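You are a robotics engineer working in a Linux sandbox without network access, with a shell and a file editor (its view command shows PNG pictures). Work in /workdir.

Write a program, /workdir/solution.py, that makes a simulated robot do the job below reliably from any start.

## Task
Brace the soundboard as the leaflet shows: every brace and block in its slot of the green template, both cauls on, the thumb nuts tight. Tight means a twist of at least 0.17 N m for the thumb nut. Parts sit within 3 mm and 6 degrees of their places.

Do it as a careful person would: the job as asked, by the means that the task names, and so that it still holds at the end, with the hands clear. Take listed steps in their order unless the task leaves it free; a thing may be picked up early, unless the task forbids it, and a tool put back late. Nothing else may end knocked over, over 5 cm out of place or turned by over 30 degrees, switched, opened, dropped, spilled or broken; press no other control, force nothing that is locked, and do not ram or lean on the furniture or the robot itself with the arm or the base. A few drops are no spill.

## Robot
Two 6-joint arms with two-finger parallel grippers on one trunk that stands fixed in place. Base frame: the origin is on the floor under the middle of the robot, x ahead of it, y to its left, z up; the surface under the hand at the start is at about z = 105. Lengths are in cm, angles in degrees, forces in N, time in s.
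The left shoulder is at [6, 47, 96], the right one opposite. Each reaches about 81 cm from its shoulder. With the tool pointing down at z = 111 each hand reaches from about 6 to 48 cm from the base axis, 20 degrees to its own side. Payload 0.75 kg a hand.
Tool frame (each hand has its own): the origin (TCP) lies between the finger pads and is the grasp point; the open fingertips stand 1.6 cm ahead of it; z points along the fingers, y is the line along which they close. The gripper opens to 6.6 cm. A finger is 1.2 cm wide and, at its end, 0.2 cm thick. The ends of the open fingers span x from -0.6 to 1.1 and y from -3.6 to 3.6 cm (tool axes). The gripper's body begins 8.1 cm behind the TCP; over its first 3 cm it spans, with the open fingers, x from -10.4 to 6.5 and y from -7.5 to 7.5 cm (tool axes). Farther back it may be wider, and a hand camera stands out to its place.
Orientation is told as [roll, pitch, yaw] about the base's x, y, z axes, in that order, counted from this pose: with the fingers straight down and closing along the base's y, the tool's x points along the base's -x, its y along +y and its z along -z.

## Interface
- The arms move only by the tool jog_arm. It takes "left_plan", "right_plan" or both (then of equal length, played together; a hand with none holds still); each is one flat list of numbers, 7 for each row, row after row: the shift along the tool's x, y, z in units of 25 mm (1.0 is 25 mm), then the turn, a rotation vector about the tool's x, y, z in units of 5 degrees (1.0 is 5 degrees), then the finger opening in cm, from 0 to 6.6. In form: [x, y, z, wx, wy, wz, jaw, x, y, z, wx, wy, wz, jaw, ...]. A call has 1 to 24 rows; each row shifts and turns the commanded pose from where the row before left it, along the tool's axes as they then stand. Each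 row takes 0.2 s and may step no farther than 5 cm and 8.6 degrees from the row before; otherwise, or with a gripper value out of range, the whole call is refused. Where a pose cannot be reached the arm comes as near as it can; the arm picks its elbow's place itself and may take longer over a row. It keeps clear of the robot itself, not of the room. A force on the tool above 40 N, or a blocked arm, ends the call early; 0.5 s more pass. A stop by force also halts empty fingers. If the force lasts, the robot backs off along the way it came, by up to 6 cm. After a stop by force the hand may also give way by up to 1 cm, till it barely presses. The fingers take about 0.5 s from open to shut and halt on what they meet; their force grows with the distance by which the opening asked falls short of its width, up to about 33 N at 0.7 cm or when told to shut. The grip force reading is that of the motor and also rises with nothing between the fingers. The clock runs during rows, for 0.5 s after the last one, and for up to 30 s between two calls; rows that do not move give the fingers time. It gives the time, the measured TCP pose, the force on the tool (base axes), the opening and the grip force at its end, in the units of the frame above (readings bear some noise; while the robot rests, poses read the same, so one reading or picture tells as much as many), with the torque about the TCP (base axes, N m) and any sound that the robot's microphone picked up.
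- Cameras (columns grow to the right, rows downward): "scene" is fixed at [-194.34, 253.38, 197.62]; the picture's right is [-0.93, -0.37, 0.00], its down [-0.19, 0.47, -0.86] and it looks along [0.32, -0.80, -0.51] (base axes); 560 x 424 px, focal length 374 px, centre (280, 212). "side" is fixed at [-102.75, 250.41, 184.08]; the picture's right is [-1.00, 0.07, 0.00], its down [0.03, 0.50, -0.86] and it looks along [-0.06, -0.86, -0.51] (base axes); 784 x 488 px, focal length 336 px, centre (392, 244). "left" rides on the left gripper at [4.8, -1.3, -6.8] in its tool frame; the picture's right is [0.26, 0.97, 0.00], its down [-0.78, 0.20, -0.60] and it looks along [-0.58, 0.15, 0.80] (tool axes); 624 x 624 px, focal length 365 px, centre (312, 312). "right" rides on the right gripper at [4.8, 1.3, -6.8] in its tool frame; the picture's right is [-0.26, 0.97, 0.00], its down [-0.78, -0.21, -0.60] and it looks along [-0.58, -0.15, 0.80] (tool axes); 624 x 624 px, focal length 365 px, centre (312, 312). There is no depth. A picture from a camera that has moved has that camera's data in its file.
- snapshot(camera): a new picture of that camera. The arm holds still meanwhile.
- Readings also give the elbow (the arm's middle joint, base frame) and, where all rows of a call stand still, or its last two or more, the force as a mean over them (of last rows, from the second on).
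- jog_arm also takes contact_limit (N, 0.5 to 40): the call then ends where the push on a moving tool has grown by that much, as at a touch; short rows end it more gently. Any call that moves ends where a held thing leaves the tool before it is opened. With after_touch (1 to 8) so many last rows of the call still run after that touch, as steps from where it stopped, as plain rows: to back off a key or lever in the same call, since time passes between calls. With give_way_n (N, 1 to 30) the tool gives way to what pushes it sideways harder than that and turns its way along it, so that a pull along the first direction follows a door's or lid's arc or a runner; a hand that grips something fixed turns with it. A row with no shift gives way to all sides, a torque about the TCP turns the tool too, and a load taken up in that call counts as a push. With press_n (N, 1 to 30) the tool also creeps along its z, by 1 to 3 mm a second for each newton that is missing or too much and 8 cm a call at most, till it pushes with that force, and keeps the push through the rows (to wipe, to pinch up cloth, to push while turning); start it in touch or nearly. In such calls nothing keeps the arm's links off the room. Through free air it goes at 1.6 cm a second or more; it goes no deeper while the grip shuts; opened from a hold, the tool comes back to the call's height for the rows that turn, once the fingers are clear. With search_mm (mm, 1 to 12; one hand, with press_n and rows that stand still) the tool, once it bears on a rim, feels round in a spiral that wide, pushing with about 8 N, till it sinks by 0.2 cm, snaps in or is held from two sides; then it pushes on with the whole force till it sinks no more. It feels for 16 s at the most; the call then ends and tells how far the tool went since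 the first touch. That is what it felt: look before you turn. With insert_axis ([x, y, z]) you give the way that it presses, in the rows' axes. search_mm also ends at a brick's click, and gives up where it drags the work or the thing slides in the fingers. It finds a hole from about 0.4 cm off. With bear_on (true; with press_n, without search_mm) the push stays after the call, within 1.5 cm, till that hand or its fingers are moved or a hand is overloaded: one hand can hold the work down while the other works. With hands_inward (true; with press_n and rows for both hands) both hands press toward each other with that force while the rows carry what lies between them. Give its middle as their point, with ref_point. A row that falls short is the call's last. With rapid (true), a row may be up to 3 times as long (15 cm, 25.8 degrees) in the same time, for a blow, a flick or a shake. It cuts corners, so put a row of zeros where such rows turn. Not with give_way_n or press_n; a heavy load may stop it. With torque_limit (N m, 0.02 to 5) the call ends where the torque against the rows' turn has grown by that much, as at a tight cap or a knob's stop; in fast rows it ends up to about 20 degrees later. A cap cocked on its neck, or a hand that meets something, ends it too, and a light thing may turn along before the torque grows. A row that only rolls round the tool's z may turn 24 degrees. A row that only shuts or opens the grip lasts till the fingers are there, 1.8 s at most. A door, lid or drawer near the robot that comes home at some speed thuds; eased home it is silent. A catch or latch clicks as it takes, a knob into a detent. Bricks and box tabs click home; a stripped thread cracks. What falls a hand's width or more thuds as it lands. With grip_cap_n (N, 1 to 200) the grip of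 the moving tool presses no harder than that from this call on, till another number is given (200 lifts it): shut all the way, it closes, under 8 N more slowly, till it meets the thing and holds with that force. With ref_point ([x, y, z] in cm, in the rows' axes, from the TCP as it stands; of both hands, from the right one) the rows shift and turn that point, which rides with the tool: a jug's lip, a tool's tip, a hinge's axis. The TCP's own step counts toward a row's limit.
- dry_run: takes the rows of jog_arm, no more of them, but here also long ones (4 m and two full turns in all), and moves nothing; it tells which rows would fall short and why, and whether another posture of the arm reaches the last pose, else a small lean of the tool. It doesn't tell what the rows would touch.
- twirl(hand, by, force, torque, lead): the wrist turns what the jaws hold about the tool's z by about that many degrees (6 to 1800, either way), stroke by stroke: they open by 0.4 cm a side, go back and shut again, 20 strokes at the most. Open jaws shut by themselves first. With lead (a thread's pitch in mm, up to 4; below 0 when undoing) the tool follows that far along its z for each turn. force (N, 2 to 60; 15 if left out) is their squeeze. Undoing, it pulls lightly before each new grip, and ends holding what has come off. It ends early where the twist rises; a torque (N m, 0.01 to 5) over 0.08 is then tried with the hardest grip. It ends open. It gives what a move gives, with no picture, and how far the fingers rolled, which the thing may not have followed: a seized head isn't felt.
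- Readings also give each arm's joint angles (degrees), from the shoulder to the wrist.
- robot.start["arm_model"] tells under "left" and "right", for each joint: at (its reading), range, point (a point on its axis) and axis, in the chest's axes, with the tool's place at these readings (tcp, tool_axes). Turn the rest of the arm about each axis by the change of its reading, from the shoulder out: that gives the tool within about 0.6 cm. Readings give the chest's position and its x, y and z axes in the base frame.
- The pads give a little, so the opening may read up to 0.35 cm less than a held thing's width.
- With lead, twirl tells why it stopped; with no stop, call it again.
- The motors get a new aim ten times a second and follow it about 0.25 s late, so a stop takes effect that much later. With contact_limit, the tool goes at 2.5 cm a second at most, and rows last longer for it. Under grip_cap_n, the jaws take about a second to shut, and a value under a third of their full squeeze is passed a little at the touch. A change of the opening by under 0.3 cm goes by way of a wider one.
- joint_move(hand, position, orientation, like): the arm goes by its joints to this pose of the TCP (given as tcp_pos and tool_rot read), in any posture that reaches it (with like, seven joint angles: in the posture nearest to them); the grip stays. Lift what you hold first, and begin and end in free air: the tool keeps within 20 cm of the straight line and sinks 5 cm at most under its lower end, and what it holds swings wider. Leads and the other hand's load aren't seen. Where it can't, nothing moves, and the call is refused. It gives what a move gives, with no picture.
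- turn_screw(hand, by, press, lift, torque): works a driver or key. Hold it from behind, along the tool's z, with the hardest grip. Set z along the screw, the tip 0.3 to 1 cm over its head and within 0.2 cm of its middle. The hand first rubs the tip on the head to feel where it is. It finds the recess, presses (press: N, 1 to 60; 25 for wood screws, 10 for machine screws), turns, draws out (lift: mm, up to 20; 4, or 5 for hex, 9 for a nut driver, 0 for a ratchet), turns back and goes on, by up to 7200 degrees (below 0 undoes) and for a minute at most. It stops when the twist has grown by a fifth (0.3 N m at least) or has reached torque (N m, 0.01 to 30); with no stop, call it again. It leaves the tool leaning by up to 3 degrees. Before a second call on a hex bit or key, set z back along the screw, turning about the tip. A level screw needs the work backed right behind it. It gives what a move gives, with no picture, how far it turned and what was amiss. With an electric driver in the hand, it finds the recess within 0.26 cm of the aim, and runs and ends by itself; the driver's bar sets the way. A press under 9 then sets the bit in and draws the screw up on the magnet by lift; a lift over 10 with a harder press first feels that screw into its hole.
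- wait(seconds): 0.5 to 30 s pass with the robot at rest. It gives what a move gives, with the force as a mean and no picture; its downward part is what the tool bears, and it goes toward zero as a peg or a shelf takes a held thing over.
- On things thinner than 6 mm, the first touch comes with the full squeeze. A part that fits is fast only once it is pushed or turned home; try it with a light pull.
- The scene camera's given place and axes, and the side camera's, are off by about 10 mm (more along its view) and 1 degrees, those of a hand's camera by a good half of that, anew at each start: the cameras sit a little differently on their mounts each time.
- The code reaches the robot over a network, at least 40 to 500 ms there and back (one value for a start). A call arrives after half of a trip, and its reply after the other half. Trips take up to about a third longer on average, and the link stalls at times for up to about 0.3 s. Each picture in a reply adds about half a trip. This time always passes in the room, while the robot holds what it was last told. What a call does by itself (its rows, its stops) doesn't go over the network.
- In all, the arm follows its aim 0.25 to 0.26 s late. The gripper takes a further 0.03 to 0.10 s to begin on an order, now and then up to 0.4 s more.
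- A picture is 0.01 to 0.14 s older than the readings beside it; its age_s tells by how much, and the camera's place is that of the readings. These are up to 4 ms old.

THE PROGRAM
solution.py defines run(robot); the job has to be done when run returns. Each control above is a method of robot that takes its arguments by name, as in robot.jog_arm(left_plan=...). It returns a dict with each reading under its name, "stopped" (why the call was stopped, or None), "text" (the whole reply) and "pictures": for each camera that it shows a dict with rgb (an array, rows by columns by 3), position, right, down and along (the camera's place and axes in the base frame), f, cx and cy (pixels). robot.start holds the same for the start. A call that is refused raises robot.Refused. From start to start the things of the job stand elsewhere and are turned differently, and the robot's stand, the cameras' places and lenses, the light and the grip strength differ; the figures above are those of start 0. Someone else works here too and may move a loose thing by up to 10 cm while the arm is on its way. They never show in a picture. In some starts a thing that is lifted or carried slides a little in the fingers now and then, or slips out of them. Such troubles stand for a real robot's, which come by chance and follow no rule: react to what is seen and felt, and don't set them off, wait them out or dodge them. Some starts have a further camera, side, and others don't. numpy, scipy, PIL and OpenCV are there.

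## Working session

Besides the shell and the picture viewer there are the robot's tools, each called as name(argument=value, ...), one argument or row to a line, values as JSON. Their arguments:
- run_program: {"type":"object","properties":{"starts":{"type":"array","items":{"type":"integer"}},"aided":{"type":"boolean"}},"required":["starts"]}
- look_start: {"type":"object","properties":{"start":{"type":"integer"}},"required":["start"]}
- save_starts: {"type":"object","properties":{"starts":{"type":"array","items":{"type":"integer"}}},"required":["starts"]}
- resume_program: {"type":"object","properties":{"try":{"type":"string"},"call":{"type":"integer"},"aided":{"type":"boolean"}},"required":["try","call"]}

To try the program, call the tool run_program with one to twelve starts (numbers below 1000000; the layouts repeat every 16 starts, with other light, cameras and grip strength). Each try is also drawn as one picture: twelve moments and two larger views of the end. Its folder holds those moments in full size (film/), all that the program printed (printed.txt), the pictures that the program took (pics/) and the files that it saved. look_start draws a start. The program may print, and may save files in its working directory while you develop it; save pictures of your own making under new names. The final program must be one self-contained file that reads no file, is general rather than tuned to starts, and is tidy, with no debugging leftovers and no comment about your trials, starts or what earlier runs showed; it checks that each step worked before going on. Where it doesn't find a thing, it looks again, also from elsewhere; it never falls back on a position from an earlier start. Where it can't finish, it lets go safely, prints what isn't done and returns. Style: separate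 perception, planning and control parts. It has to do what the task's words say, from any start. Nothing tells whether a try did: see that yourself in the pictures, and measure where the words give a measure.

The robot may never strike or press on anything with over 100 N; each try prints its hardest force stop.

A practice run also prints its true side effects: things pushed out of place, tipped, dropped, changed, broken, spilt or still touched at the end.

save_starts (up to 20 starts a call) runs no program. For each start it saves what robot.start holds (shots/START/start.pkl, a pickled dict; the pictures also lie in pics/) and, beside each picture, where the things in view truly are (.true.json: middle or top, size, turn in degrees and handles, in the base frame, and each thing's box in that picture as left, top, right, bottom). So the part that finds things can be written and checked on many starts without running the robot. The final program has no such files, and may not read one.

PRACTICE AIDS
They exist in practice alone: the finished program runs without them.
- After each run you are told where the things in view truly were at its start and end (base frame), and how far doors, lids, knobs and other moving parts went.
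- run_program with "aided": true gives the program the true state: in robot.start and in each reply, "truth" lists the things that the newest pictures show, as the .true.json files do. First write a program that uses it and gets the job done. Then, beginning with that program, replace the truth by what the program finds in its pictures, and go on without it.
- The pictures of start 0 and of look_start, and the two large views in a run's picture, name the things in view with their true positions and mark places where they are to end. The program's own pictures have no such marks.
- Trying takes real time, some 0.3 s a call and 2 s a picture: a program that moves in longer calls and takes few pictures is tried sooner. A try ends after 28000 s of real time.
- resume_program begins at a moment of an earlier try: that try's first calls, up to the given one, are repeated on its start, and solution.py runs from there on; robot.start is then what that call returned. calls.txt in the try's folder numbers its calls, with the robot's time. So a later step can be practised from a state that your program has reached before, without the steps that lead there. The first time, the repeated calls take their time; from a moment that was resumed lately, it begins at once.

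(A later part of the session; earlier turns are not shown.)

```bash
cd /workdir; cat src/f_control.py src/g_rig.py
```

```text
# ======================================================================================
# Control: moving an arm whose joints sag and stick
# ======================================================================================

STIFFNESS = np.radians([43.0, 265, 227, 10.4, 37, 10.4])     # of the joints, in N m for a degree


class Setback(Exception):
    """A step didn't work; the caller looks again and retries."""


class Lost(Setback):
    """A part isn't where it was thought to be."""

    def __init__(self, part):
        super().__init__(f"the {part.kind.name} isn't where it was")
        self.part = part


def read_pose(position, angles):
    roll, pitch, yaw = angles
    return pose(position, rot(2, yaw) @ rot(1, pitch) @ rot(0, roll) @ TOOL_DOWN)


def pose_angles(t):
    return Rotation.from_matrix(t[:3, :3] @ TOOL_DOWN).as_euler("xyz", degrees=True).tolist()


def refined_joints(side, joints, tool):
    """The coarse joint readings, corrected to give the finely read pose."""
    weight = np.array([1 / 0.01] * 3 + [1 / 0.06] * 3)
    slope = jacobian(side, joints) * weight[:, None]
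    miss = difference(forward(side, joints), tool) * weight
    return joints + np.linalg.solve(slope.T @ slope + np.eye(6) / 0.3 ** 2, slope.T @ miss)


class Arm:
    """One arm, moved through true tool poses.

    A joint rests behind its command by an amount that depends on the way it last turned; each command is led by that.
    """

    def __init__(self, robot, side, calibration):
        self.robot, self.side, self.calibration = robot, side, calibration
        self.read(robot.start)
        self.command = forward(side, self.joints)
        self.command_known = False
        self.aim = self.joints
        self.rising = np.zeros(6, bool)
        self.trim = np.zeros(6)
        self.jaw = 6.6
        self.stopped = None

    def read(self, reply):
        def value(name):
            return np.array(reply[f"{self.side}_{name}"])

        self.joints = refined_joints(self.side, np.delete(value("joint angles"), 2), read_pose(value("tcp_pos"), value("tool_rot")))
        self.gap, self.force, self.torque = float(value("finger_gap")), value("force"), value("wrist_torque")
        self.stopped = reply.get("stopped")

    @property
    def tool(self):
        return self.calibration.tool(self.side, self.joints)

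    def lag(self, joints):
        """By how much each joint comes to rest above its command."""
        _, wrist, tool = arm_chain(self.side, joints)
        outward = (wrist - shoulder(self.side)) * (1, 1, 0)
        reach, overhang = np.linalg.norm(outward), unit(outward) @ tool[:3, 2]
        rising = np.array([-0.17, 0.3, 0.02 + 0.5 * overhang, -0.13, -0.22, -0.17])
        falling = np.array([0.1, 0.3 + 0.034 * reach, 0.82 + 0.75 * overhang, 0.17, 0.12, 0.13])
        return np.where(self.rising, rising, falling) + self.trim

    def strain(self, joints, force):
        """How far the joints' commands must lie beyond their places for the fingertips to push with this force."""
        force = force @ self.calibration.tool(self.side, joints)[:3, :3]
        work = np.r_[force, np.radians(np.cross((PAD_X, 0, TIP_Z), force))] @ jacobian(self.side, joints)
        return np.degrees(work / 100) / STIFFNESS

    def follow(self, tools, jaw=None, jaw_first=False, in_touch=False, pushes=None, **options):
        """Moves through the poses, one to a row, pushing with a force for each. Tells whether it got to the end."""
        self.jaw = self.jaw if jaw is None else jaw
        self.aim = self.aim if in_touch else self.joints
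        commands = [self.command] if jaw_first else []
        for n, joints in enumerate(self.calibration.joints_for(self.side, np.array(tools))[0]):
            if pushes is not None:
                joints = joints + self.strain(joints, pushes[n])
            change = joints - self.aim
            self.rising = np.where(np.abs(change) > 0.01, change > 0, self.rising)
            self.aim = joints
            commands.append(forward(self.side, np.clip(joints - self.lag(joints), JOINT_LOW + 1, JOINT_HIGH - (1, 0.3, 1, 1, 2, 1))))
        return self.send(commands, **options)

    def send(self, commands, **options):
        """Plays the commanded poses, in as many calls as it takes."""
        commands = list(commands)
        while commands:
            rows = []
            while commands and len(rows) < 24:
                steps = straight(self.command, commands[0], 4.9, 25.0 if options.get("rapid") else 8.5)
                step = difference(self.command, steps[0])
                rows.append([*(step[:3] / 2.5), *(step[3:] / 5), self.jaw])
                self.command = steps[0]
                commands = commands[len(steps) == 1:]
            reply = self.robot.jog_arm(**{f"{self.side}_plan": np.ravel(rows).tolist()}, **options)
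            self.read(reply)
            if self.stopped or "out of reach" in reply["text"]:
                self.aim, self.command, self.command_known = self.joints, forward(self.side, self.joints), False
            if self.stopped:
                return False
        return True

    def set_jaw(self, jaw, **options):
        self.jaw = jaw
        return self.send([self.command], **options)

    def anchor(self):
        """Makes the commanded pose known again. The hand has to be in free air."""
        astray = np.abs(self.joints - self.lag(self.joints) - backward(self.side, self.command)[0]) > (1, 2.2, 1.8, 1, 1, 1)
        if astray.any() or not self.command_known:
            command = forward(self.side, self.joints - self.lag(self.joints))
            try:
                self.read(self.robot.joint_move(hand=self.side, position=command[:3, 3].tolist(),
                                                orientation=pose_angles(command), like=np.insert(self.joints, 2, 0).tolist()))
                self.command, self.command_known = command, True
            except self.robot.Refused:
                self.command_known = False

    def relax(self, down=0.0):
        """Takes all push but so much downward out of the command, so that the hand stays put when it lets go."""
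        leads = []
        for rising in (True, False):
            self.rising = np.full(6, rising)
            leads.append(self.lag(self.joints))
        self.aim = self.joints
        return self.send([forward(self.side, self.joints - np.mean(leads, axis=0) + self.strain(self.joints, -down * UP))])

    def learn_lag(self, share):
        self.trim += share * np.clip(self.joints - self.aim, -0.5, 0.5)

    def settle(self, tool, within=0.15, tries=3):
        """Corrects the pose, in free air, till the TCP is that near."""
        for _ in range(tries):
            miss = difference(self.tool, tool)
            if np.linalg.norm(miss[:3]) < within and np.linalg.norm(miss[3:]) < 4 * within:
                break
            self.learn_lag(0.5)
            self.follow([tool])

    def snapshot(self):
        picture = self.robot.snapshot(camera=self.side)["pictures"][self.side]
        axes = Rotation.from_matrix(np.array([picture["right"], picture["down"], picture["along"]]).T).as_matrix()
        tool = pose(np.array(picture["position"]), axes) @ inverse(camera_mount(self.side))
        self.joints = refined_joints(self.side, self.joints, tool)
        return View(self.side, picture, self.joints, self.gap)


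# ======================================================================================
# Skills: looking, travelling, picking up and setting down
# ======================================================================================

@dataclass
class Load:
    """A part in a hand, and its pose in the tool's frame."""
    part: Part
    grasp: Grasp
    hold: np.ndarray
    refuge: np.ndarray      # a pose at which this hand can set it down again
    felt: bool = False      # whether a touch has shown how far it stands out of the fingers


def rest_pose(side):
    return tool_pose((30, 40 * SIGN[side], 112), 0, -10)


class Rig:
    """Both arms and what they know of the scene."""

    def __init__(self, robot):
        self.scene = Scene()
        self.calibration = self.scene.calibration
        self.arms = {side: Arm(robot, side, self.calibration) for side in SIDES}
        self.loads = dict.fromkeys(SIDES)
        self.steadying = None       # the hand that is holding a seated part still

    def other_arm(self, side):
        return arm_solids(self.calibration, other(side), self.arms[other(side)].joints)

    def travel(self, side, goal, jaw=None, make_room=True):
        """Takes the tool, and what it holds, to a pose by a clear route."""
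        arm, load = self.arms[side], self.loads[side]
        points = np.vstack([finger_skin(arm.gap)[::3], finger_skin(arm.gap if jaw is None else jaw)[::3], BODY_SKIN]
                           + ([carry(load.hold, PART_SKIN[load.part.kind])] if load else []))
        relief = self.scene.relief(load and load.part)
        route = plan_route(self.calibration, side, arm.tool, goal, points, relief, self.other_arm(side))
        if route is None and make_room:
            self.rest(other(side))
            route = plan_route(self.calibration, side, arm.tool, goal, points, relief, self.other_arm(side))
        route = route or plan_detour(self.calibration, side, arm.tool, goal, points, relief, self.other_arm(side))
        if route is None:
            raise Setback("no clear way")
        if not arm.follow(route + [goal], jaw):
            raise Setback(arm.stopped)
        arm.anchor()
        if load:
            load.part.pose = arm.tool @ load.hold

    def at_rest(self, side):
        return np.linalg.norm(self.arms[side].tool[:3, 3] - rest_pose(side)[:3, 3]) < 4

    def rest(self, side):
        if not self.at_rest(side) and side != self.steadying:
            self.travel(side, rest_pose(side), make_room=False)

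    def look(self, side):
        """Takes a picture and learns from it where the board is."""
        view, load = self.arms[side].snapshot(), self.loads[side]
        self.scene.locate(view)
        if load:
            load.part.pose = view.tool @ load.hold
        self.scene.learn_board(view, self.other_arm(side))
        return view

    def glide(self, side, goal):
        """A move high above everything, for when the scene isn't known yet."""
        arm = self.arms[side]
        goal = within_reach(self.calibration, side, goal)
        start, end = (self.calibration.joints_for(side, t)[0] for t in (arm.tool, goal))
        count = len(straight(arm.tool, goal)) + 1
        way = self.calibration.tool(side, np.linspace(start, end, count + 1)[1:])
        heights = np.linspace(arm.tool[2, 3], goal[2, 3], count + 1)[1:]
        arm.follow(list(within_reach(self.calibration, side, shifted(way, UP * (heights - way[:, 2, 3])[:, None]))) + [goal], 6.6)

    def find_board(self):
        """Finds the board, and learns from it and from the fingers where both hands truly are. Gives the pictures."""
        scene = self.scene
        for side in SIDES:
            arm = self.arms[side]
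            self.glide(side, shifted(arm.tool, UP * max(1, 113 - arm.tool[2, 3])))
            arm.anchor()
        views = []
        for side in SIDES:
            s = SIGN[side]
            self.glide(other(side), rest_pose(other(side)))
            places = [(38, 14, -30, -10), (44, 8, -50, 5), (34, 24, -20, -5), (30, 4, -15, 0), (48, 20, -60, 10), (28, 30, -45, 10)]
            for x, y, yaw, lean in places:
                self.glide(side, tool_pose((x, s * y, 112), s * yaw, lean))
                view = self.arms[side].snapshot()
                scene.locate(view)
                scene.learn_tint(view)
                scene.learn_fingers(view)
                scene.learn_board(view)
                views.append(view)
                if scene.counts[side, "board"] >= 2:
                    break
            else:
                raise Setback("the board isn't to be seen")
            for x, y, z, yaw, lean in ((-9, 8, 97, -75, 20), (-8, 12, 98, 15, -10)):
                self.glide(side, scene.board @ tool_pose((x, s * y, z), s * yaw, lean))
                self.look(side)
            self.glide(side, shifted(self.arms[side].tool, (-8, 8 * s, 112 - self.arms[side].tool[2, 3])))
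        return views

    def use(self, side):
        """Gets the other arm out of the way."""
        self.rest(other(side))
        return self.arms[side]

    def survey(self, turn=0.0):
        """Looks over both halves of the bench."""
        for side in SIDES[::-1]:
            s = SIGN[side]
            self.use(side)
            for x, y, z, lean in ((-17, 27, 112, -10), (-17, 39, 112, -10), (-17, 50, 112, -10), (-2, 44, 110, 0)):
                goal = self.scene.home @ tool_pose((x, s * y, z), turn, lean)
                self.travel(side, within_reach(self.calibration, side, goal), 6.6)
                view = self.look(side)
                self.scene.learn_tint(view)
                self.scene.learn_parts(view)

    def nearer_side(self, point):
        return "left" if point[1] > 0 else "right"

    def look_at(self, side, points, near, distance, slant=15.0, sides=()):
        """Brings the open hand to where it sees the points, and takes a picture."""
        arm = self.use(side)
        near = arm.tool if near is None else near
        for goal in plan_looks(self.scene, side, points, near, distance, self.scene.relief(), self.other_arm(side), slant, sides)[:4]:
            try:
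                self.travel(side, goal, 6.6)
            except Setback:
                if arm.stopped:
                    raise
                continue
            return self.look(side)
        raise Setback("no place to look from")

    def look_around(self, point, radius, distance, slant=15.0):
        """Notes the loose parts round a point of the bench."""
        ring = point + cylinder(radius, 0, 1, facets=8).corners[::2]
        self.scene.learn_parts(self.look_at(self.nearer_side(point), ring, None, distance, slant))

    def complete_survey(self):
        """Looks more closely at what may have been mistaken or is still unexplained, as long as parts are missing."""
        visited, checked = [], []
        for _ in range(16):
            doubtful = next((p for p in self.scene.surplus() if p not in checked), None)
            if doubtful:
                checked.append(doubtful)
                self.look_around(doubtful.pose[:3, 3], doubtful.kind.size[0] / 2 + 2, max(20, 1.3 * doubtful.kind.size[0]))
                continue
            patches = [p for p in self.scene.unexplained() if all(np.linalg.norm(p.mean(axis=0) - v) > 4 for v in visited)]
            if not patches or not self.scene.missing():
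                break
            middle = patches[0].mean(axis=0)
            visited.append(middle)
            axes = np.linalg.svd(patches[0] - middle, full_matrices=False)[2][:2]
            extents = np.clip(np.abs((patches[0] - middle) @ axes.T).max(axis=0) * 1.4 + 3, 5, 18)
            say('closer', [k.name for k in self.scene.missing()], f6(middle), f6(extents))
            ring = middle + (rot(2, np.arange(0, 360, 30))[:, :2, 0] * extents) @ axes
            self.scene.learn_parts(self.look_at(self.nearer_side(middle), ring, None, 18 + 1.3 * extents[0]))

    def search(self, point):
        """Looks for missing parts: round a point first, then wherever the bench is unexplained, then all over it."""
        self.scene.glimpses = []
        for radius, distance, slant in ((13, 32, 10), (16, 42, 30)):
            if self.scene.missing():
                self.look_around(point, radius, distance, slant)
        self.complete_survey()
        if self.scene.missing():
            self.scene.bare[:] = 0
            self.survey(15.0)
            self.complete_survey()

    def inspect(self, side, part, near, sides=()):
        """Measures a loose part from close by."""
        length = part.kind.size[0]
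        points = carry(part.pose, part.kind.solid.corners * (1 + 1.5 / length, 1, 1))
        view = self.look_at(side, points, near, max(20, 1.15 * length), 35 if sides else 15, sides)
        if part.on_bench and part in self.scene.learn_parts(view):
            return
        if part not in self.scene.parts or (not self.scene.track(view, part) and part.on_bench):
            raise Lost(part)

    def sight_board_anew(self, side):
        """Measures where the board is, after it may have been moved."""
        for distance, slant in ((30, 15), (24, 35), (40, 25), (45, 10)):
            before = self.scene.counts[side, "board"]
            view = self.look_at(side, carry(self.scene.board, TEMPLATE_RIM[::20] * 0.8 + TEMPLATE_Z * UP), None, distance, slant)
            if self.scene.counts[side, "board"] > before:
                return
            self.scene.loosen_board(3.0, 6.0, spot_board(view) if distance > 30 else None)
            if self.scene.learn_board(view, self.other_arm(side)):
                return
        raise Setback("the board isn't to be seen")
```

```bash
cd /workdir; cat src/h_hands.py
```

```text
IN_PADS = (0, 2, 4)
LEDGES = {UPPER_CROSS: LOWER_CROSS.size[2], CAUL: STUD_TOP_Z - COLLAR_Z, NUT: STUD_TOP_Z - COLLAR_Z - CAUL.size[2]}
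SWAYS = {"brace": ((0.25, 0.3, 0), (0.35, 0.3, 0.8), (0.25, 0.2, 0.5), (0.5, 0.45, 1.2)),
         "block": ((0.25, 0.25, 0), (0.35, 0.35, 1.5), (0.2, 0.2, 1), (0.5, 0.5, 2.5)),
         "caul": ((0.25, 0.25, 0), (0.35, 0.3, 0.6), (0.2, 0.2, 0.4), (0.55, 0.4, 1)),
         "nut": ((0.15, 0.15, 0), (0.22, 0.22, 0), (0.12, 0.12, 0), (0.3, 0.3, 0))}
PRESSES = ((3.5, 1.0, 0.5), (1.8, 1.8, 1.0), (6, 1.8, 1.0), (8, 2.2, 1.5))
MESHES = ((0.3, 0.3, 0.4), (0.4, 0.4, 1.0), (0.2, 0.2, 1.6), (0.55, 0.55, 0.8), (0.4, 0.4, 1.0))
LONGEST_LEAD = 5.8           # how far a command may lead the hand before the arm counts as blocked
SNUG, TIGHT = 0.22, 0.42     # twists as read, in N m: more than a free nut gives, and ample


class Hands(Rig):
    """Takes parts up, sets them down and fits them into their places."""

    def shut_on(self, side, part, grasp):
        """Lowers the open fingers round a part and shuts them. Gives the pose at which the tool was aimed."""
        arm = self.arms[side]
        rise = UP * (part.kind.size[2] - carry(grasp.tool, (PAD_X, 0, TIP_Z))[2] + 1.8)
        self.travel(side, shifted(part.pose @ grasp.tool, rise), grasp.opening)
        view = self.look(side)
        if not part.placed and not self.scene.track(view, part) and part.on_bench:
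            raise Lost(part)
        tool = part.pose @ grasp.tool
        arm.settle(shifted(tool, rise * 0.7), 0.25, 1)
        arm.follow(straight(shifted(tool, rise * 0.7), tool, 0.8))
        arm.settle(tool, 0.15, 2)
        miss = difference(tool, arm.tool)
        if np.linalg.norm(miss[:3]) < 0.5:
            arm.set_jaw(0.0)
        say('  pick miss', f6(miss[:3]), 'gap', arm.gap, 'after', f6(difference(tool, arm.tool)[:3]))
        if not -0.4 < arm.gap - grasp.width < 0.15:
            arm.set_jaw(grasp.opening)
            arm.follow(straight(arm.tool, shifted(tool, rise)))
            raise Setback(f"the fingers missed the {part.kind.name}") if part.on_bench or part.placed else Lost(part)
        return tool

    def steady(self, side, part, helped):
        """Holds a seated brace down and upright, clear of where the other hand is going to work."""
        self.use(side)
        joints = self.calibration.joints_for(other(side), helped)[0]
        grasp = plan_steadying(self.scene, side, part, arm_solids(self.calibration, other(side), joints))
        if grasp is None:
            raise Setback(f"no room to hold the {part.kind.name}")
        say(' steady', side, gdesc(grasp), 't', clock(self))
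        self.shut_on(side, part, grasp)
        self.arms[side].relax(3.0)
        self.steadying = side
        say('  steadied', self.arms[side].force, full(self, 'lower cross'))

    def grip(self, side, part, grasp, refuge):
        """Takes hold of a part."""
        arm, tool = self.arms[side], self.shut_on(side, part, grasp)
        tip = carry(inverse(part.pose) @ arm.tool, (PAD_X, 0, TIP_Z)) - carry(grasp.tool, (PAD_X, 0, TIP_Z))
        pitch = difference(tool, arm.tool)[4]
        along = grasp.held[:3, :3] @ np.diag([1, 0, 1]) @ grasp.held[:3, :3].T
        held = shifted(grasp.held, along @ tip) @ pose((PAD_X, 0, TIP_Z)) @ pose(rotation=rot(1, pitch)) @ pose((-PAD_X, 0, -TIP_Z))
        self.loads[side] = Load(part, grasp, inverse(held), refuge)
        part.slot = None

    def lift(self, side):
        arm = self.arms[side]
        if not arm.follow(straight(arm.tool, shifted(arm.tool, UP * 1.5), 0.75)):
            raise Setback(arm.stopped)

    def check_hold(self, side):
        """Measures how the part sits in the fingers."""
        load, view = self.loads[side], self.look(side)
        kind, guess = load.part.kind, view.tool @ load.hold
        crosswise = abs(load.hold[1, 0]) > 0.7 and kind is not NUT
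        in_pads = (1, 2, 3) if crosswise else (0, 1, 2) if kind is NUT else IN_PADS
        spread = np.array([0.04, 0.04, 0.08, 0.4, 0.4, 0.3])
        spread[in_pads[0]], spread[2] = 0.12, 0.02 if load.felt else 0.1
        fit = fit_part(kind, guess, [view], (), range(6), spread)
        found = search_part(kind, guess, view, in_pads, (0.8, 0.5, 0.5 if kind is NUT else 6))
        slid = fit_part(kind, found, [view], (), range(6), spread * 2)
        say('  hold', *[f and '[%s | %.2f]' % (f6(difference(guess, f.pose)), f.agreement) for f in (fit, slid)])
        if slid and slid.agreement > (fit.agreement if fit else 0) + 0.15:
            fit = slid
        if fit and fit.agreement > 0.4:
            load.hold = nudged(load.hold, believed_step(kind, guess, fit, view))

    def bring(self, side, goal, height):
        """Carries the held part to that height over its goal."""
        self.travel(side, shifted(goal, UP * height) @ inverse(self.loads[side].hold))

    def work(self, side, goal, way):
        """Takes the held part along a way of poses and pushes in its goal's frame. Gives the height at which it ends."""
        arm, hold, (poses, pushes) = self.arms[side], self.loads[side].hold, way
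        if not arm.follow(goal @ poses @ inverse(hold), in_touch=True, pushes=pushes @ goal[:3, :3].T):
            raise Setback(arm.stopped)
        say('   work%d' % len(poses), f6(difference(goal, arm.tool @ hold)), arm.force, live(self, self.loads[side].part))
        return self.offset(side, goal)[2]

    def offset(self, side, goal):
        """Where the held part is, in its goal's frame."""
        return (inverse(goal) @ self.arms[side].tool @ self.loads[side].hold)[:3, 3]

    def release(self, side):
        """Lets go of the held part where it is, and lifts the fingers off it."""
        arm, load = self.arms[side], self.loads[side]
        tool = arm.tool
        load.part.pose = tool @ load.hold
        arm.relax(3.0)
        say('   relaxed', f6(arm.tool[:3, 3] - tool[:3, 3]))
        if arm.tool[2, 3] > tool[2, 3] + 0.12:
            arm.follow([tool] * 2, pushes=[-2.0 * UP] * 2)
        arm.set_jaw(load.grasp.opening)
        say('   opened', f6(arm.tool[:3, 3] - tool[:3, 3]))
        self.loads[side] = None
        rise = load.part.kind.size[2] - carry(inverse(load.hold), (PAD_X, 0, TIP_Z))[2] + 1.0
        arm.follow(straight(tool, shifted(tool, UP * rise), 0.8))

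    def put_down(self, side, goal):
        """Sets the held part down on a flat surface."""
        part = self.loads[side].part
        self.bring(side, goal, 1.2)
        self.check_hold(side)
        self.work(side, goal, touch_way(0.9))
        self.release(side)
        part.pose, part.distance = laid_flat(part.pose, goal[2, 3]), np.inf

    def set_aside(self, side):
        """Sets the held part down at the handiest free place."""
        load, relief = self.loads[side], self.scene.relief(self.loads[side].part)
        rests = np.concatenate([places(self.scene, relief, load.part.kind) for places in (places_on_bench, places_on_template)])
        rests = np.concatenate([rests, rests @ HALF_TURN])
        tools = rests @ inverse(load.hold)
        costs = posture_costs(self.calibration, side, tools) + np.linalg.norm(difference(self.arms[side].tool, tools), axis=1) / 30
        for n in np.argsort(costs)[:100]:
            if np.isfinite(costs[n]) and hand_is_clear(relief, tools[n], (load.grasp.width + 0.4, load.grasp.opening)):
                return self.put_down(side, rests[n])
        return self.put_down(side, load.refuge)

    def hover(self, side, goal, height):
        """Brings the held part to that height over its goal, from above."""
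        arm, held = self.arms[side], inverse(self.loads[side].hold)
        for _ in range(3):
            arm.follow([shifted(goal, UP * (height + h)) @ held for h in (0.5, 0.6, 0.4, 0.2, 0)])
            arm.learn_lag(0.3)
            say('   hover', f6(self.offset(side, goal) - height * UP))
            if np.linalg.norm(self.offset(side, goal) - height * UP) < 0.42:
                break

    def touch_down(self, side, spot):
        """Touches the held part down at a pose where it finds a firm rest, to learn how far it stands out of the fingers."""
        load = self.loads[side]
        self.arms[side].follow([shifted(spot, 0.9 * UP) @ inverse(load.hold)])
        error = self.work(side, spot, touch_way(0.6))
        if abs(error) < 0.6:
            load.hold, load.felt = shifted(load.hold, -error * load.hold[:3, 2]), True

    def press_home(self, side, goal, height, home):
        """Works a part that has found its way in down to that height. Tells whether it got there."""
        for press in PRESSES:
            while True:
                before, height = height, self.work(side, goal, circling_way(max(height - 0.6, home - 0.1), *press))
                if height < home:
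                    return True
                if height > before - 0.15:
                    break
        return False

    def mesh(self, side, goal):
        """Works the upper cross brace on through the lower one's notch and into its slot, without lifting it again."""
        offset, stalls = self.offset(side, goal), 0
        lowest = offset[2]
        while offset[2] > 0.05 and stalls < (2 if lowest < 0.15 else 8):
            aim = goal @ pose(np.clip(-offset, -0.4, 0.4) * (1, 1, 0) * bool(stalls))
            say('   mesh', stalls, f6(offset), full(self, 'lower cross'))
            if offset[2] < 0.6 and stalls % 2:
                height = self.work(side, goal, circling_way(0, 2.0, 2.2 + 0.2 * stalls, 1.0))
            else:
                height = self.work(side, aim, sway_way(offset[2], 0.15, *MESHES[stalls % len(MESHES)], 0.1))
            stalls, lowest = (0, height) if height < lowest - 0.15 else (stalls + 1, lowest)
            offset = self.offset(side, goal)

    def seat(self, side, place):
        """Fits the held part into a place, given in the board's frame, till it is felt to go in."""
        kind = self.loads[side].part.kind
        ledge, slotted = LEDGES.get(kind, SLOT_DEPTH), kind.family in ("brace", "block")
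        home = 0.05 if slotted else 0.2 + NUT_RUN * (kind is NUT)
        for count, sway in enumerate(SWAYS[kind.family]):
            if count:
                self.scene.loosen_board(0.2, 0.5)
                self.bring(side, self.scene.board @ place, ledge + 8)
                self.look(side)
            self.bring(side, self.scene.board @ place, ledge + 1.2)
            self.check_hold(side)
            goal = self.scene.board @ place
            self.scene.loosen_board(0.05, 0.12)
            if slotted:
                self.touch_down(side, goal @ pose((0.6 * bool(kind.notch), 0.6, ledge)))
            for sink in (0.6, 0.1, 0.6):
                self.hover(side, goal, ledge + 0.45)
                say('   sway', sway, sink)
                height = self.work(side, goal, sway_way(ledge, 0.3, *sway, sink))
                if height > ledge - (0.12 if ledge == SLOT_DEPTH else 0.3):
                    continue
                if kind is UPPER_CROSS:
                    return self.mesh(side, goal)
                if height < home - 0.05 or self.press_home(side, goal, height, home):
                    return
                break
        raise Setback(f"the {kind.name} didn't go into its place")

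    def drag(self, arm, shift, width, lift):
        """Moves the gripped board by so much, leading the hand by what it has failed to follow. Gives how far it got.

        The arm is stiff along its reach but weak across it. Where it is too weak, it rocks the board in and out.
        """
        start, way, moved, lead, rock = arm.tool, unit(shift), np.zeros(3), np.zeros(2), 0.0
        outward = unit((start[:3, 3] - shoulder(arm.side)) * (1, 1, 0))
        across = np.cross(UP, outward)
        for beat in range(12 + int(2.5 * np.linalg.norm(shift))):
            lack = shift - moved
            say('   drag', f6(lack[:2]), f6(lead), rock, arm.gap, arm.force, board_truth(self) or full(self, 'caul'))
            if lack @ way < 0.6 or abs(arm.gap - width) > 0.4:
                break
            stride = lack - way * (max(0.0, lack @ way - 1.5) + 0.3)
            push = (5 * lead[0] + rock * (-1) ** beat) * outward + lift * UP
            tools = shifted(start, moved + lead[1] * across + np.linspace(0, stride, 4)[1:])
            went = arm.follow(tools, in_touch=True, pushes=[push] * len(tools))
            before, moved = moved, (arm.tool[:3, 3] - start[:3, 3]) * (1, 1, 0)
            if not went:
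                break
            lead = np.clip(lead + np.array([outward, across]) @ (before + stride - moved), (-3.5, -LONGEST_LEAD), (3.5, LONGEST_LEAD))
            if abs(lead[1]) == LONGEST_LEAD and (moved - before) @ way < 0.4:
                rock = min(rock + 2.5, 12.5)
        return moved

    def slide_board(self, shift):
        """Slides the board over the bench by a caul, a cross brace or a stud."""
        plan = plan_handle(self.scene, shift)
        if plan is None:
            raise Setback("no handle of the board is in reach")
        side, handle, grasp, lift = plan
        paint(self.scene.bare, carry(self.scene.board, BOARD_SOLID.corners), 1)
        arm = self.use(side)
        self.travel(side, shifted(self.scene.board @ handle @ grasp.tool, 5 * UP), grasp.opening)
        self.look(side)
        tool = self.scene.board @ handle @ grasp.tool
        arm.follow(straight(arm.tool, tool, 1.0))
        arm.settle(tool, 0.2, 2)
        arm.set_jaw(0.0)
        moved = self.drag(arm, shift, grasp.width, lift)
        arm.relax()
        arm.set_jaw(grasp.opening)
        self.scene.loosen_board(0.6, 3.0, shifted(self.scene.board, moved))
        arm.follow(straight(arm.tool, shifted(arm.tool, 5 * UP), 1.0))
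        self.sight_board_anew(side)

    def centre_on(self, side, nut):
        """Measures where a nut is, from between the open fingers, in case the board has crept."""
        if not self.scene.track_nut(self.look(side), nut):
            raise Setback("the thumb nut isn't on its stud")

    def grip_nut(self, arm, tools):
        """Opens the hand, swings it back along a stroke and shuts it on the nut."""
        at = np.linalg.norm(difference(arm.tool, tools)[:, 3:], axis=1).argmin()
        if not arm.follow([*tools[at:2:-4], tools[1], tools[0], tools[0]], NUT_OPENING, jaw_first=True, rapid=True):
            raise Setback(arm.stopped)
        arm.anchor()
        if np.linalg.norm(difference(arm.tool, tools[0])[:3]) > 0.3:
            arm.follow([tools[0]])
            arm.settle(tools[0], 0.3, 2)
        say('   grip', f6(carry(arm.tool, (PAD_X, 0, 1.1)) - carry(tools[0], (PAD_X, 0, 1.1))))
        arm.set_jaw(0.0)
        if abs(arm.gap - NUT_GAP) > 0.25:
            raise Setback("the fingers missed the thumb nut")

    def spin_nut(self, arm, nut, sweep):
        """Turns the gripped nut by up to so much. Tells whether it ran freely."""
        quick = tilt_of(arm.tool) > 168 and nut.turned + sweep < NUT_TURN - 150
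        angles = np.linspace(0, sweep, int(sweep / (20 if quick else 8)) + 2)[1:]
        arm.follow(turned_about(arm.tool, nut.centre, angles), torque_limit=0.15 if quick else 0.1, rapid=bool(quick))
        return not arm.stopped and arm.torque[2] < SNUG

    def prove_tight(self, arm, nut, sweep):
        """Turns the gripped nut on in small steps. Tells whether the twist rose to that of a tight nut, and held."""
        twists = []
        for tool in turned_about(arm.tool, nut.centre, np.arange(4, min(sweep, 48) + 1, 4)):
            if not arm.follow([tool], in_touch=bool(twists)):
                raise Setback(arm.stopped)
            twists.append(arm.torque[2])
            if twists[-1] > TIGHT or (len(twists) > 2 and twists[-3] > SNUG and np.mean(twists[-3:]) > SNUG):
                say('   proof', f6(twists), 'ok')
                return True
        say('   proof', f6(twists))
        return False

    def screw_down(self, nut):
        """Turns a nut that sits on its stud, stroke by stroke, till it is tight. Tells whether it is."""
        side, stroke = best_stroke(self.scene, nut.slot, self.scene.board)
        if len(stroke) < 5:
            raise Setback("no room to turn the thumb nut")
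        arm, seat = self.use(side), (self.scene.board @ PLACES[nut.slot][1])[:3, 3]
        stroke, middle, sweep = shifted(stroke, -seat), len(stroke) // 2, 5 * len(stroke) - 5
        nut.pose = self.scene.board @ nut_place(nut.slot, nut.turned)
        say(' screw', nut.slot, side, sweep, 'lean %.0f' % (180 - tilt_of(stroke[0])), 't', clock(self))
        self.travel(side, shifted(stroke[middle], nut.pose[:3, 3] + 2.5 * UP), NUT_OPENING)
        self.centre_on(side, nut)
        arm.follow([shifted(stroke[middle], nut.pose[:3, 3] + h * UP) for h in (1.6, 0.8, 0)])
        free, nut.tight = nut.turned < NUT_TURN, False
        for count in range(1, int(1.6 * NUT_TURN / sweep) + 6):
            self.grip_nut(arm, shifted(stroke, nut.pose[:3, 3]))
            gripped, before = arm.tool, nut_place(nut.slot, nut.turned)
            if free:
                free = self.spin_nut(arm, nut, sweep)
            else:
                nut.tight = self.prove_tight(arm, nut, sweep)
                free = arm.torque[2] < 0.7 * SNUG
            nut.turned += (20 - yaw_of(arm.tool @ inverse(gripped))) % 360 - 20
            nut.pose = nut.pose @ inverse(before) @ nut_place(nut.slot, nut.turned)
            say('  stroke %.0f' % nut.turned, free, arm.torque[2], arm.gap, live(self, nut), board_truth(self))
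            if nut.tight or not free or count % 5 == 0:
                arm.relax()
                arm.set_jaw(NUT_OPENING)
                arm.anchor()
                if nut.tight:
                    break
                self.scene.loosen_board(0.1, 0.3)
                self.centre_on(side, nut)
        arm.follow(straight(arm.tool, shifted(arm.tool, 3 * UP), 1.0), NUT_OPENING, jaw_first=True)
        nut.pose = self.scene.board @ nut_place(nut.slot, NUT_TURN if nut.tight else nut.turned)
        self.scene.loosen_board(0.3, 1.0)
        self.sight_board_anew(side)
        return nut.tight
```

```bash
cd /workdir; cat src/i_job.py; cat dev/sol_full.py; cat dev/mockall.sh
```

```text
# ======================================================================================
# The job
# ======================================================================================

SLOT_PLACES, CAUL_PLACES, NUT_PLACES = ([n for n, (kind, _) in enumerate(PLACES) if kind.family in families]
                                        for families in (("brace", "block"), ("caul",), ("nut",)))


class Job(Hands):
    """Works through the leaflet, looking again and retrying where a step fails."""

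    def attempt(self, step, *arguments, tries=4):
        """Repeats a step till it reports success, tidying up after each setback. Tells whether it succeeded."""
        trouble = None
        for _ in range(tries):
            try:
                if trouble:
                    self.recover(trouble)
                trouble = None
                if step(*arguments):
                    return True
            except (Setback, ValueError, cv2.error) as setback:
                say('SETBACK', repr(setback), clock(self), '' if isinstance(setback, Setback) else __import__('traceback').format_exc())
                trouble = setback
        if trouble:
            self.recover(trouble)
        return False

    def back_off(self, side):
        """Lifts a hand clear of what is under it. Gives the part that has slipped out of it, if one has."""
        arm, load = self.arms[side], self.loads[side]
        slipped = load and arm.gap < load.grasp.width - 0.45 and load.part
        if load:
            load.part.pose = arm.tool @ load.hold
        if slipped:
            self.loads[side] = None
        if side == self.steadying:
            self.steadying = None
        if arm.tool[2, 3] < 92:
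            if not self.loads[side]:
                arm.relax()
                arm.set_jaw(min(6.6, max(arm.jaw, arm.gap + 1.0)))
            arm.follow(straight(arm.tool, within_reach(self.calibration, side, shifted(arm.tool, 4 * UP)), 1.0))
        arm.anchor()
        return slipped

    def recover(self, trouble):
        """Gets the hands free and the knowledge of the scene right again."""
        lost = [part for part in map(self.back_off, sorted(SIDES, key=lambda side: side == self.steadying)) if part]
        lost += [trouble.part] if isinstance(trouble, Lost) else []
        self.scene.parts = [p for p in self.scene.parts if p not in lost]
        for side in SIDES:
            if self.loads[side]:
                self.set_aside(side)
        for part in lost:
            self.search(part.centre * (1, 1, 0) + TABLE_Z * UP)
        if not lost and self.scene.home is not None:
            self.scene.loosen_board(0.3, 1.0)
            self.sight_board_anew(min(SIDES, key=self.at_rest))

    def occupant(self, number):
        return next((p for p in self.scene.parts if p.slot == number), None)

    def choose(self, number, shunned):
        """The loose part that is easiest to bring to a place."""
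        kind, goals = PLACES[number][0], self.scene.board @ ways_to_lie(number)
        if not any(p.kind is kind and not p.placed for p in self.scene.parts):
            self.search(carry(self.scene.home, (0, 35 if kind.family == "brace" else -35, TABLE_Z)))
        parts = [p for p in self.scene.parts if p.kind is kind and not p.placed]
        if not parts:
            raise Setback(f"no {kind.name} is to be seen")
        return min(parts, key=lambda p: plan_carries(self.scene, p, goals, shunned)[1]) if len(parts) > 1 else parts[0]

    def find_notch(self, side, part):
        """Turns a cross brace's frame towards its notch."""
        for _ in range(3):
            if abs(part.notch_votes) < 0.8:
                self.inspect(side, part, None, [part.pose[:3, 1], -part.pose[:3, 1]] * (part.kind is UPPER_CROSS))
        say('  votes %.2f' % part.notch_votes)
        if part.notch_votes < 0:
            part.pose, part.notch_votes = part.pose @ HALF_TURN, -part.notch_votes

    def take(self, part, places, shunned, busy=None):
        """Picks a part up to bring it to one of the places (board's frame). Gives the arm and the place.

        Where it takes several carries, the first is made, and there is nothing to give.
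        """
        def plan():
            carries, _ = plan_carries(self.scene, part, self.scene.board @ places, shunned, busy)
            if carries is None or part.kind is not kind:
                raise Setback(f"the {kind.name} can't be brought to its place")
            return carries

        kind = part.kind
        first = plan()[0]
        self.inspect(first.side, part, part.pose @ first.grasp.tool)
        if kind.notch:
            self.find_notch(first.side, part)
        first, *later = plan()
        say(' carry', part.kind.name, f6(part.centre), '>'.join(c.side[0] + gdesc(c.grasp) for c in [first] + later), 't', clock(self))
        place = inverse(self.scene.board) @ first.goal
        self.use(first.side)
        shunned.append((first.side, first.grasp))
        self.grip(first.side, part, first.grasp, first.goal if later else part.pose)
        self.lift(first.side)
        if not later:
            return first.side, place
        self.put_down(first.side, first.goal)
        shunned.clear()
        return None, None

    def shunt(self, part, goal, shunned):
        """Makes one carry towards getting a part out of the board's way to a point."""
        rests = places_on_bench(self.scene, self.scene.relief(part), part.kind)
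        rests = rests[~self.scene.in_the_way(goal, carry_all(rests, 1.05 * PART_SKIN[part.kind]))]
        side, place = self.take(part, inverse(self.scene.board) @ rests, shunned)
        if side:
            self.put_down(side, self.scene.board @ place)

    def move_board(self, goal):
        """Clears the way and slides the board to a point of the bench, in stages."""
        shunned = []
        for _ in range(14):
            lack, obstacles = goal - self.scene.board[:3, 3], self.scene.obstacles(goal)
            if np.linalg.norm(lack) < 1.3:
                return True
            if obstacles:
                self.shunt(obstacles[0], goal, shunned)
            else:
                self.slide_board(lack / np.ceil(np.linalg.norm(lack) / 11))
        return False

    def advance(self, number, shunned):
        """Makes one carry towards filling a place. Tells whether the place is now filled."""
        part = self.choose(number, shunned)
        if part.kind is UPPER_CROSS:
            return self.advance_across(part, number, shunned)
        side, place = self.take(part, ways_to_lie(number), shunned)
        if side is None:
            return False
        self.seat(side, place)
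        return self.leave(side, number, place)

    def advance_across(self, part, number, shunned):
        """The same for the upper cross brace. It would roll the lower one over, so the other hand holds that meanwhile."""
        lower = self.occupant(number - 1)
        helper = min(SIDES, key=lambda side: shoulder(side) @ lower.pose[:3, 0])
        side, place = self.take(part, ways_to_lie(number), shunned, helper)
        if side is None:
            return False
        load = self.loads[side]
        self.steady(helper, lower, self.scene.board @ place @ inverse(load.hold))
        self.seat(side, place)
        for _ in range(3):
            if self.leave(side, number, place):
                self.back_off(helper)
                return True
            self.grip(side, part, load.grasp, load.refuge)
            self.mesh(side, self.scene.board @ place)
        raise Setback(f"the {part.kind.name} didn't go into its place")

    def leave(self, side, number, place):
        """Lets go of the held part in its place. Tells whether it is seen to be at home there."""
        part = self.loads[side].part
        self.release(side)
        part.slot, part.turned = number, 0.0
        part.pose = self.scene.board @ (nut_place(number, 0) if part.kind is NUT else place)
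        return self.confirm(side, part)

    def confirm(self, side, part):
        """Looks, from both sides if need be, whether a part is at home in its place. If not, it counts as loose again."""
        views, sides = [], [part.pose[:3, 1], -part.pose[:3, 1]]
        for limit in (0.16, 0.22):
            views.append(self.look_at(side, part.solid.corners, None, max(16, 0.9 * part.kind.size[0]), 38, sides))
            misfit = self.scene.misfit_in_place(views, part)
            say('  confirm %.2f' % misfit, 'TRUE', true_offset(self, part))
            if misfit < limit + 0.1 * (part.slot not in SLOT_PLACES):
                return True
            sides = [min(sides, key=lambda s: s @ (views[0].camera[:3, 3] - part.centre))]
        part.slot, part.pose = None, shifted(part.pose, 0.15 * UP)
        return False

    def fill(self, number):
        """Brings a place within reach and puts the right part into it, unless it is there."""
        self.attempt(self.berth_for, number, tries=3)
        return bool(self.occupant(number)) or self.attempt(self.advance, number, [], tries=9)

    def draw_board(self):
        """Draws the board nearer, as far as it rests safely on the bench, so that the arms reach all its places."""
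        pull = np.clip(-self.scene.bench_limits()[0][0] - FOOT_X - 1.7, 0, 5.6)
        return self.move_board(carry(self.scene.home, (-pull, 0, 0)))

    def return_board(self):
        """Slides the board back to just short of where it was, clear of the leaflet."""
        return self.move_board(carry(self.scene.home, (-2.4, 0, 0)))

    def berth_for(self, number):
        """Slides the board sideways, if a place is too far from both arms."""
        berth = plan_berth(self.scene, number)
        say(' berth', number, berth)
        return berth is None or self.move_board(berth)

    def fasten(self, number):
        """Puts a nut on a stud, unless one is there, and tightens it."""
        return self.fill(number) and self.attempt(lambda: self.screw_down(self.occupant(number)))

    def fasten_all(self):
        """Tightens the nuts, the near ones first. Tightening one end of a caul may slacken the other, which is tried again."""
        queue = sorted(NUT_PLACES, key=lambda n: PLACES[n][1][0, 3])
        for _ in range(10):
            number = queue.pop(0)
            before = self.occupant(number).turned if self.occupant(number) else 0
            if self.fasten(number) and self.occupant(number).turned > before + 60:
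                mate = next(n for n in NUT_PLACES if n != number and PLACES[n][1][1, 3] == PLACES[number][1][1, 3])
                queue += [mate] * (mate not in queue)
            dump(self, 'n%d' % _)
            if not queue:
                break

    def review(self, numbers):
        """Looks once more at parts that are in their places; those that have come out count as loose again."""
        parts = [p for p in map(self.occupant, numbers) if p and p.kind is not LOWER_CROSS]
        for side in SIDES:
            own = [p for p in parts if self.nearer_side(p.centre) == side]
            view = own and self.look_at(side, np.vstack([p.solid.corners for p in own]), None, 26, 30)
            for part in own:
                if self.scene.misfit_in_place([view], part) > 0.22:
                    self.confirm(side, part)
        return True

    def fill_all(self, numbers):
        """Fills places in their order, then checks them all. Tells whether all are filled."""
        for _ in range(3):
            for number in numbers:
                if not self.occupant(number):
                    if not self.fill(number):
                        return False
                    dump(self, 'p%d' % number)
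            self.attempt(self.review, numbers)
            if all(map(self.occupant, numbers)):
                return True
        return False

    def take_stock(self):
        views = self.find_board() if min(self.scene.counts[side, "board"] for side in SIDES) < 2 else []
        self.survey()
        for view in views:
            self.scene.locate(view)
            self.scene.learn_parts(view)
        self.complete_survey()
        return True

    def brace(self):
        """Does the job, step by step."""
        if self.attempt(self.take_stock):
            dump(self, 'survey')
            self.attempt(self.draw_board)
            dump(self, 'drawn')
            self.assemble()

    def assemble(self):
        if self.fill_all(SLOT_PLACES) and self.fill_all(CAUL_PLACES):
            self.fasten_all()
        self.attempt(self.return_board)

    def clear_hands(self):
        """Sets down what the hands still hold and draws them back."""
        for side in SIDES:
            if self.loads[side]:
                self.set_aside(side)
            self.rest(side)
        return True

    def undone(self):
        """What is left to do, in words."""
        left = [f"a {kind.name} isn't in its place" for n, (kind, _) in enumerate(PLACES) if not self.occupant(n)]
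        left += ["a thumb nut isn't tight" for p in self.scene.parts if p.placed and p.kind is NUT and not p.tight]
        if self.scene.home is not None and np.linalg.norm(difference(self.scene.home, self.scene.board)[:3]) > 4.5:
            left.append("the board isn't back in its place")
        return left


def run(robot):
    job = Job(robot)
    try:
        job.brace()
    except Setback as setback:
        print("Stopped:", setback)
    try:
        job.attempt(job.clear_hands)
    except Setback as setback:
        print("The hands couldn't be drawn back:", setback)
    print("Not done: " + "; ".join(job.undone()) if job.undone() else "The soundboard is braced.")
import sys; sys.path.insert(0,'/workdir/dev')
exec(open('/workdir/dev/core.py').read()); exec(open('/workdir/dev/x.py').read())
_run=run; _Job=Job
def run(robot):
    global Job
    r=Log(robot); rig=_Job(r); guard(rig,6,3000); Job=lambda r: rig
    try: _run(r)
    except Abort as e: say('FATAL',e); dump(rig,'fail'); print('FATAL',e)
    print('end',clock(rig),len([p for p in rig.scene.parts if p.placed]),sum(p.tight for p in rig.scene.parts))
#!/bin/bash
# background mock of many layouts with a frozen copy of the sources
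cd /workdir; rm -rf tmp/frozen; mkdir -p tmp/frozen; cp -r src tmp/frozen/src
sed "s#exec(open('/workdir/dev/core.py').read())#exec(open('/workdir/dev/core.py').read().replace('/workdir/src','/workdir/tmp/frozen/src'))#" dev/sol_full.py > tmp/frozen/sol.py
: > tmp/mockall.txt
for a in "$@"; do SOL=/workdir/tmp/frozen/sol.py OMP_NUM_THREADS=1 nice -n 19 timeout 1500 python dev/mock.py $a 2>&1 | tail -2 | cut -c1-260 >> tmp/mockall.txt; done
```

```bash
cd /workdir; cat dev/t_tr.py; cat dev/t_all.py; cat dev/build.py; cat dev/x.py | head -80
```

```text
import sys
from logs import *
L=load('../runs/'+sys.argv[1]); name=sys.argv[2]; a,b=int(sys.argv[3]),int(sys.argv[4]); last=None
for i in range(a,min(b,len(L))):
    n,k,r=L[i]
    t=[x for x in r.get('truth') or [] if name in x['name']]
    s=' '.join('%s y%d t%d %s'%(x['centre'],x['yaw'],x['tilt'],x['foot_top_z']) for x in t)
    if s!=last: print(i,n[:4],s)
    last=s
"""spots parts in all pictures of runs before the first pick and compares with the truth"""
import sys; sys.path.insert(0,'/workdir/dev')
from rv import *
import off,collections; off.say=lambda *a:0
for a in sys.argv[1:]:
    d,n=a.split(':'); d=glob.glob('../runs/'+d)[0]; L=load(d); lo,hi=map(int,n.split('-'))
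    T=[x for _,_,r in L[:1]+[e for e in L if e[0]=='snapshot'][lo:hi] for x in (r.get('truth') or [])]
    sc,V=run_views(d,'survey',range(lo,hi)); C=collections.Counter(); tb,mb=off.trace_blob,off.match_blob; t0=time.process_time()
    def tr(*x):
        p=tb(*x)
        if p: p.how='T'
        return p
    off.trace_blob=tr; bad=[]
    for v in V:
        for p in off.spot_parts(sc.colouring(v))[0]:
            if p.distance>62: continue
            t=min(T,key=lambda x:np.linalg.norm(np.array(x['centre'])-p.centre)); e=np.linalg.norm(np.array(t['centre'])-p.centre)
            ok=p.kind.name in t['name'] and e<2.0; C[getattr(p,'how','M'),ok]+=1
            if not ok or (hasattr(p,'how') and p.kind is LOWER_CROSS): bad.append('%s %s %s %s d%.0f'%(ok,getattr(p,'how','M'),p.kind.name,f6(p.centre[:2]),p.distance))
    off.trace_blob=tb
    print(a,dict(C),'%.2fs/pic'%((time.process_time()-t0)/len(V)),bad[:8])
"""concatenates src/*.py into one file without the say()/dump() statements: python dev/build.py OUT"""
import ast,glob,sys,builtins
text=''.join(open(f).read() for f in sorted(glob.glob('/workdir/src/*.py')))
drop=set()
for n in ast.walk(ast.parse(text)):
    if isinstance(n,ast.Expr) and isinstance(n.value,ast.Call) and getattr(n.value.func,'id','') in('say','dump'):
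        drop|=set(range(n.lineno-1,n.end_lineno))
out='\n'.join(l for i,l in enumerate(text.split('\n')) if i not in drop)
tree=ast.parse(out); open(sys.argv[1],'w').write(out)
stores={n.id for n in ast.walk(tree) if isinstance(n,ast.Name) and isinstance(n.ctx,ast.Store)}
defs={n.name for n in ast.walk(tree) if isinstance(n,(ast.FunctionDef,ast.ClassDef))}
other={n.arg for n in ast.walk(tree) if isinstance(n,ast.arg)}|{(a.asname or a.name) for n in ast.walk(tree) if isinstance(n,(ast.Import,ast.ImportFrom)) for a in n.names}|{n.name for n in ast.walk(tree) if isinstance(n,ast.ExceptHandler)}
loads={n.id for n in ast.walk(tree) if isinstance(n,ast.Name) and isinstance(n.ctx,ast.Load)}; attrs={n.attr for n in ast.walk(tree) if isinstance(n,ast.Attribute)}
print('undefined',loads-stores-defs-other-set(dir(builtins)))
print('unused',(defs|{t.id for n in tree.body if isinstance(n,ast.Assign) for x in n.targets for t in ast.walk(x) if isinstance(t,ast.Name)})-loads-attrs-{'run','__init__'})
for f in ast.walk(tree):
    if isinstance(f,ast.FunctionDef):
        S={n.id for n in ast.walk(f) if isinstance(n,ast.Name) and isinstance(n.ctx,ast.Store)}|{a.arg for a in f.args.args}
        u=S-{n.id for n in ast.walk(f) if isinstance(n,ast.Name) and isinstance(n.ctx,ast.Load)}-{'_','self'}
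        if u: print(' unused in',f.name,u)
print(len(out.split('\n')),'lines; longest',max(map(len,out.split('\n'))))
"""experiment helpers, exec'd after core"""
import pickle,time,os
from explib import Log
_out=open('notes.txt','a')
def say(*a):
    print(*a,file=_out); _out.flush()
_snap=Arm.snapshot
VIEWS=[]
def _s(self):
    v=_snap(self); VIEWS.append(v); return v
Arm.snapshot=_s
_send=Arm.send
LAG=[]
def _sd(self,commands,**o):
    k=self.command_known; q0=self.joints
    r=_send(self,commands,**o)
    LAG.append((self.side,k and r,self.rising.copy(),q0,self.joints,backward(self.side,self.command)[0],self.aim,self.force,self.gap))
    if self.stopped: say('STOP',self.side,self.stopped)
    elif k and not self.command_known: say('SHORT',self.side,[l[:200] for l in self.robot.last['text'].split('\n') if 'reach' in l or 'touch' in l or 'press' in l or 'sank' in l])
    return r
Arm.send=_sd
def ncalls(rig): return rig.arms['left'].robot.n
def dump(rig,name):
    sc=rig.scene; c=sc.calibration
    d=dict(before=c.before,cal=(c.values,c.board_guess,c.covariance,[(s.side,s.joints,s.camera,s.covariance,s.on_board) for s in c.sightings]),
      parts=[{**p.__dict__,'kind':p.kind.name} for p in sc.parts],scene={k:v for k,v in sc.__dict__.items() if k not in('calibration','parts')},
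      arms={s:{k:v for k,v in a.__dict__.items() if k not in('robot','calibration')} for s,a in rig.arms.items()},lag=LAG,
      views=[(v.side,v.joints,v.gap,v.focal) for v in VIEWS],call=ncalls(rig))
    pickle.dump(d,open(name+'.pkl','wb')); say('DUMP',name,'call',ncalls(rig),'clock',rig.arms['left'].robot.last['clock'])
def restore_scene(sc,d):
    c=sc.calibration; c.values,c.board_guess,c.covariance,S=d['cal']; c.sightings=[Sighting(*s) for s in S]
    if len(c.values)==33:
        def pad(v,C):
            C=np.insert(np.insert(C,[30,30],0,0),[30,30],0,1); C[30,30]=C[31,31]=.0625; return np.insert(v,[30,30],0),C
        c.values,c.covariance=pad(c.values,c.covariance); d['before']=pad(*d['before'])
    K={k.name:k for k in KINDS}; sc.parts=[]
    for p in d['parts']:
        q=Part(K[p['kind']],p['pose']); p.pop('placed',0); q.__dict__.update({**p,'kind':K[p['kind']]}); sc.parts.append(q)
    sc.__dict__.update(d['scene'])
    if 'before' in d: c.before=d['before']
    else: sc.home=sc.board; sc.counts={k:3 for k in sc.counts}
def restore(rig,f):
    d=pickle.load(open(f,'rb')); restore_scene(rig.scene,d)
    for s,a in rig.arms.items():
        a.__dict__.update(d['arms'][s])
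        if a.trim.shape!=(6,): a.trim=np.zeros(6)
    rig.arms['left'].robot.n=d['call']
def f6(a): return ' '.join('%.2f'%x for x in a)
def slot_pose(sc,n):
    k,x,y,yaw=SLOTS[n]; return sc.board@flat_pose(x,y,FLOOR_Z,yaw)
def orient(p):
    if p.notch_votes<0: p.pose=p.pose@HALF_TURN; p.notch_votes*=-1
def truth(rig,part):
    t=[x for x in rig.arms['left'].robot.truth if x['name']==part.kind.name]
    t=min(t,key=lambda x:np.linalg.norm(np.array(x['centre'])-part.centre),default=None)
    return t and (t['centre'],t['yaw'],t['tilt'],t['foot_top_z'])
def clock(rig): return rig.arms['left'].robot.last['clock']
_dump,_restore=dump,restore
def dump(rig,name):
    _dump(rig,name); d=pickle.load(open(name+'.pkl','rb'))
    d['loads']={s:l and (rig.scene.parts.index(l.part),l.grasp.__dict__,l.hold,l.refuge) for s,l in rig.loads.items()}
    pickle.dump(d,open(name+'.pkl','wb'))
def restore(rig,f):
    _restore(rig,f); d=pickle.load(open(f,'rb'))
    for s,l in d.get('loads',{}).items(): rig.loads[s]=l and Load(rig.scene.parts[l[0]],Grasp(*l[1].values()),l[2],l[-1])
def gdesc(g):
    T=g.held; return '(u%.0f l%.0f'%(carry(T,(PAD_X,0,TIP_Z))[0],np.degrees(np.arccos(min(1,-T[2,2]))))+(' r%d'%g.slant if g.slant else '')+')'
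def _things(rig): return rig.arms['left'].robot.last.get('truth') or []
def live(rig,part):
    t=[x for x in (rig.arms['left'].robot.truth+_things(rig)) if part.kind.name in x['name']]
    t=min(t[::-1],key=lambda x:np.linalg.norm(np.array(x['centre'])-part.centre),default=None)
    return t and (t['centre'],t['yaw'],t['tilt'])
def true_offset(rig,part):
    T=rig.arms['left'].robot.truth; b=[x for x in T if 'board' in x['name']]; t=[x for x in T if part.kind.name in x['name']]
    if not t: return None
    t=min(t,key=lambda x:np.linalg.norm(np.array(x['centre'])-part.centre))
    s='foot %.1f tilt %d'%(t['foot_top_z'][0],t['tilt'])
    return s
def board_truth(rig):
    b=[x for x in _things(rig) if 'board' in x['name']]
```

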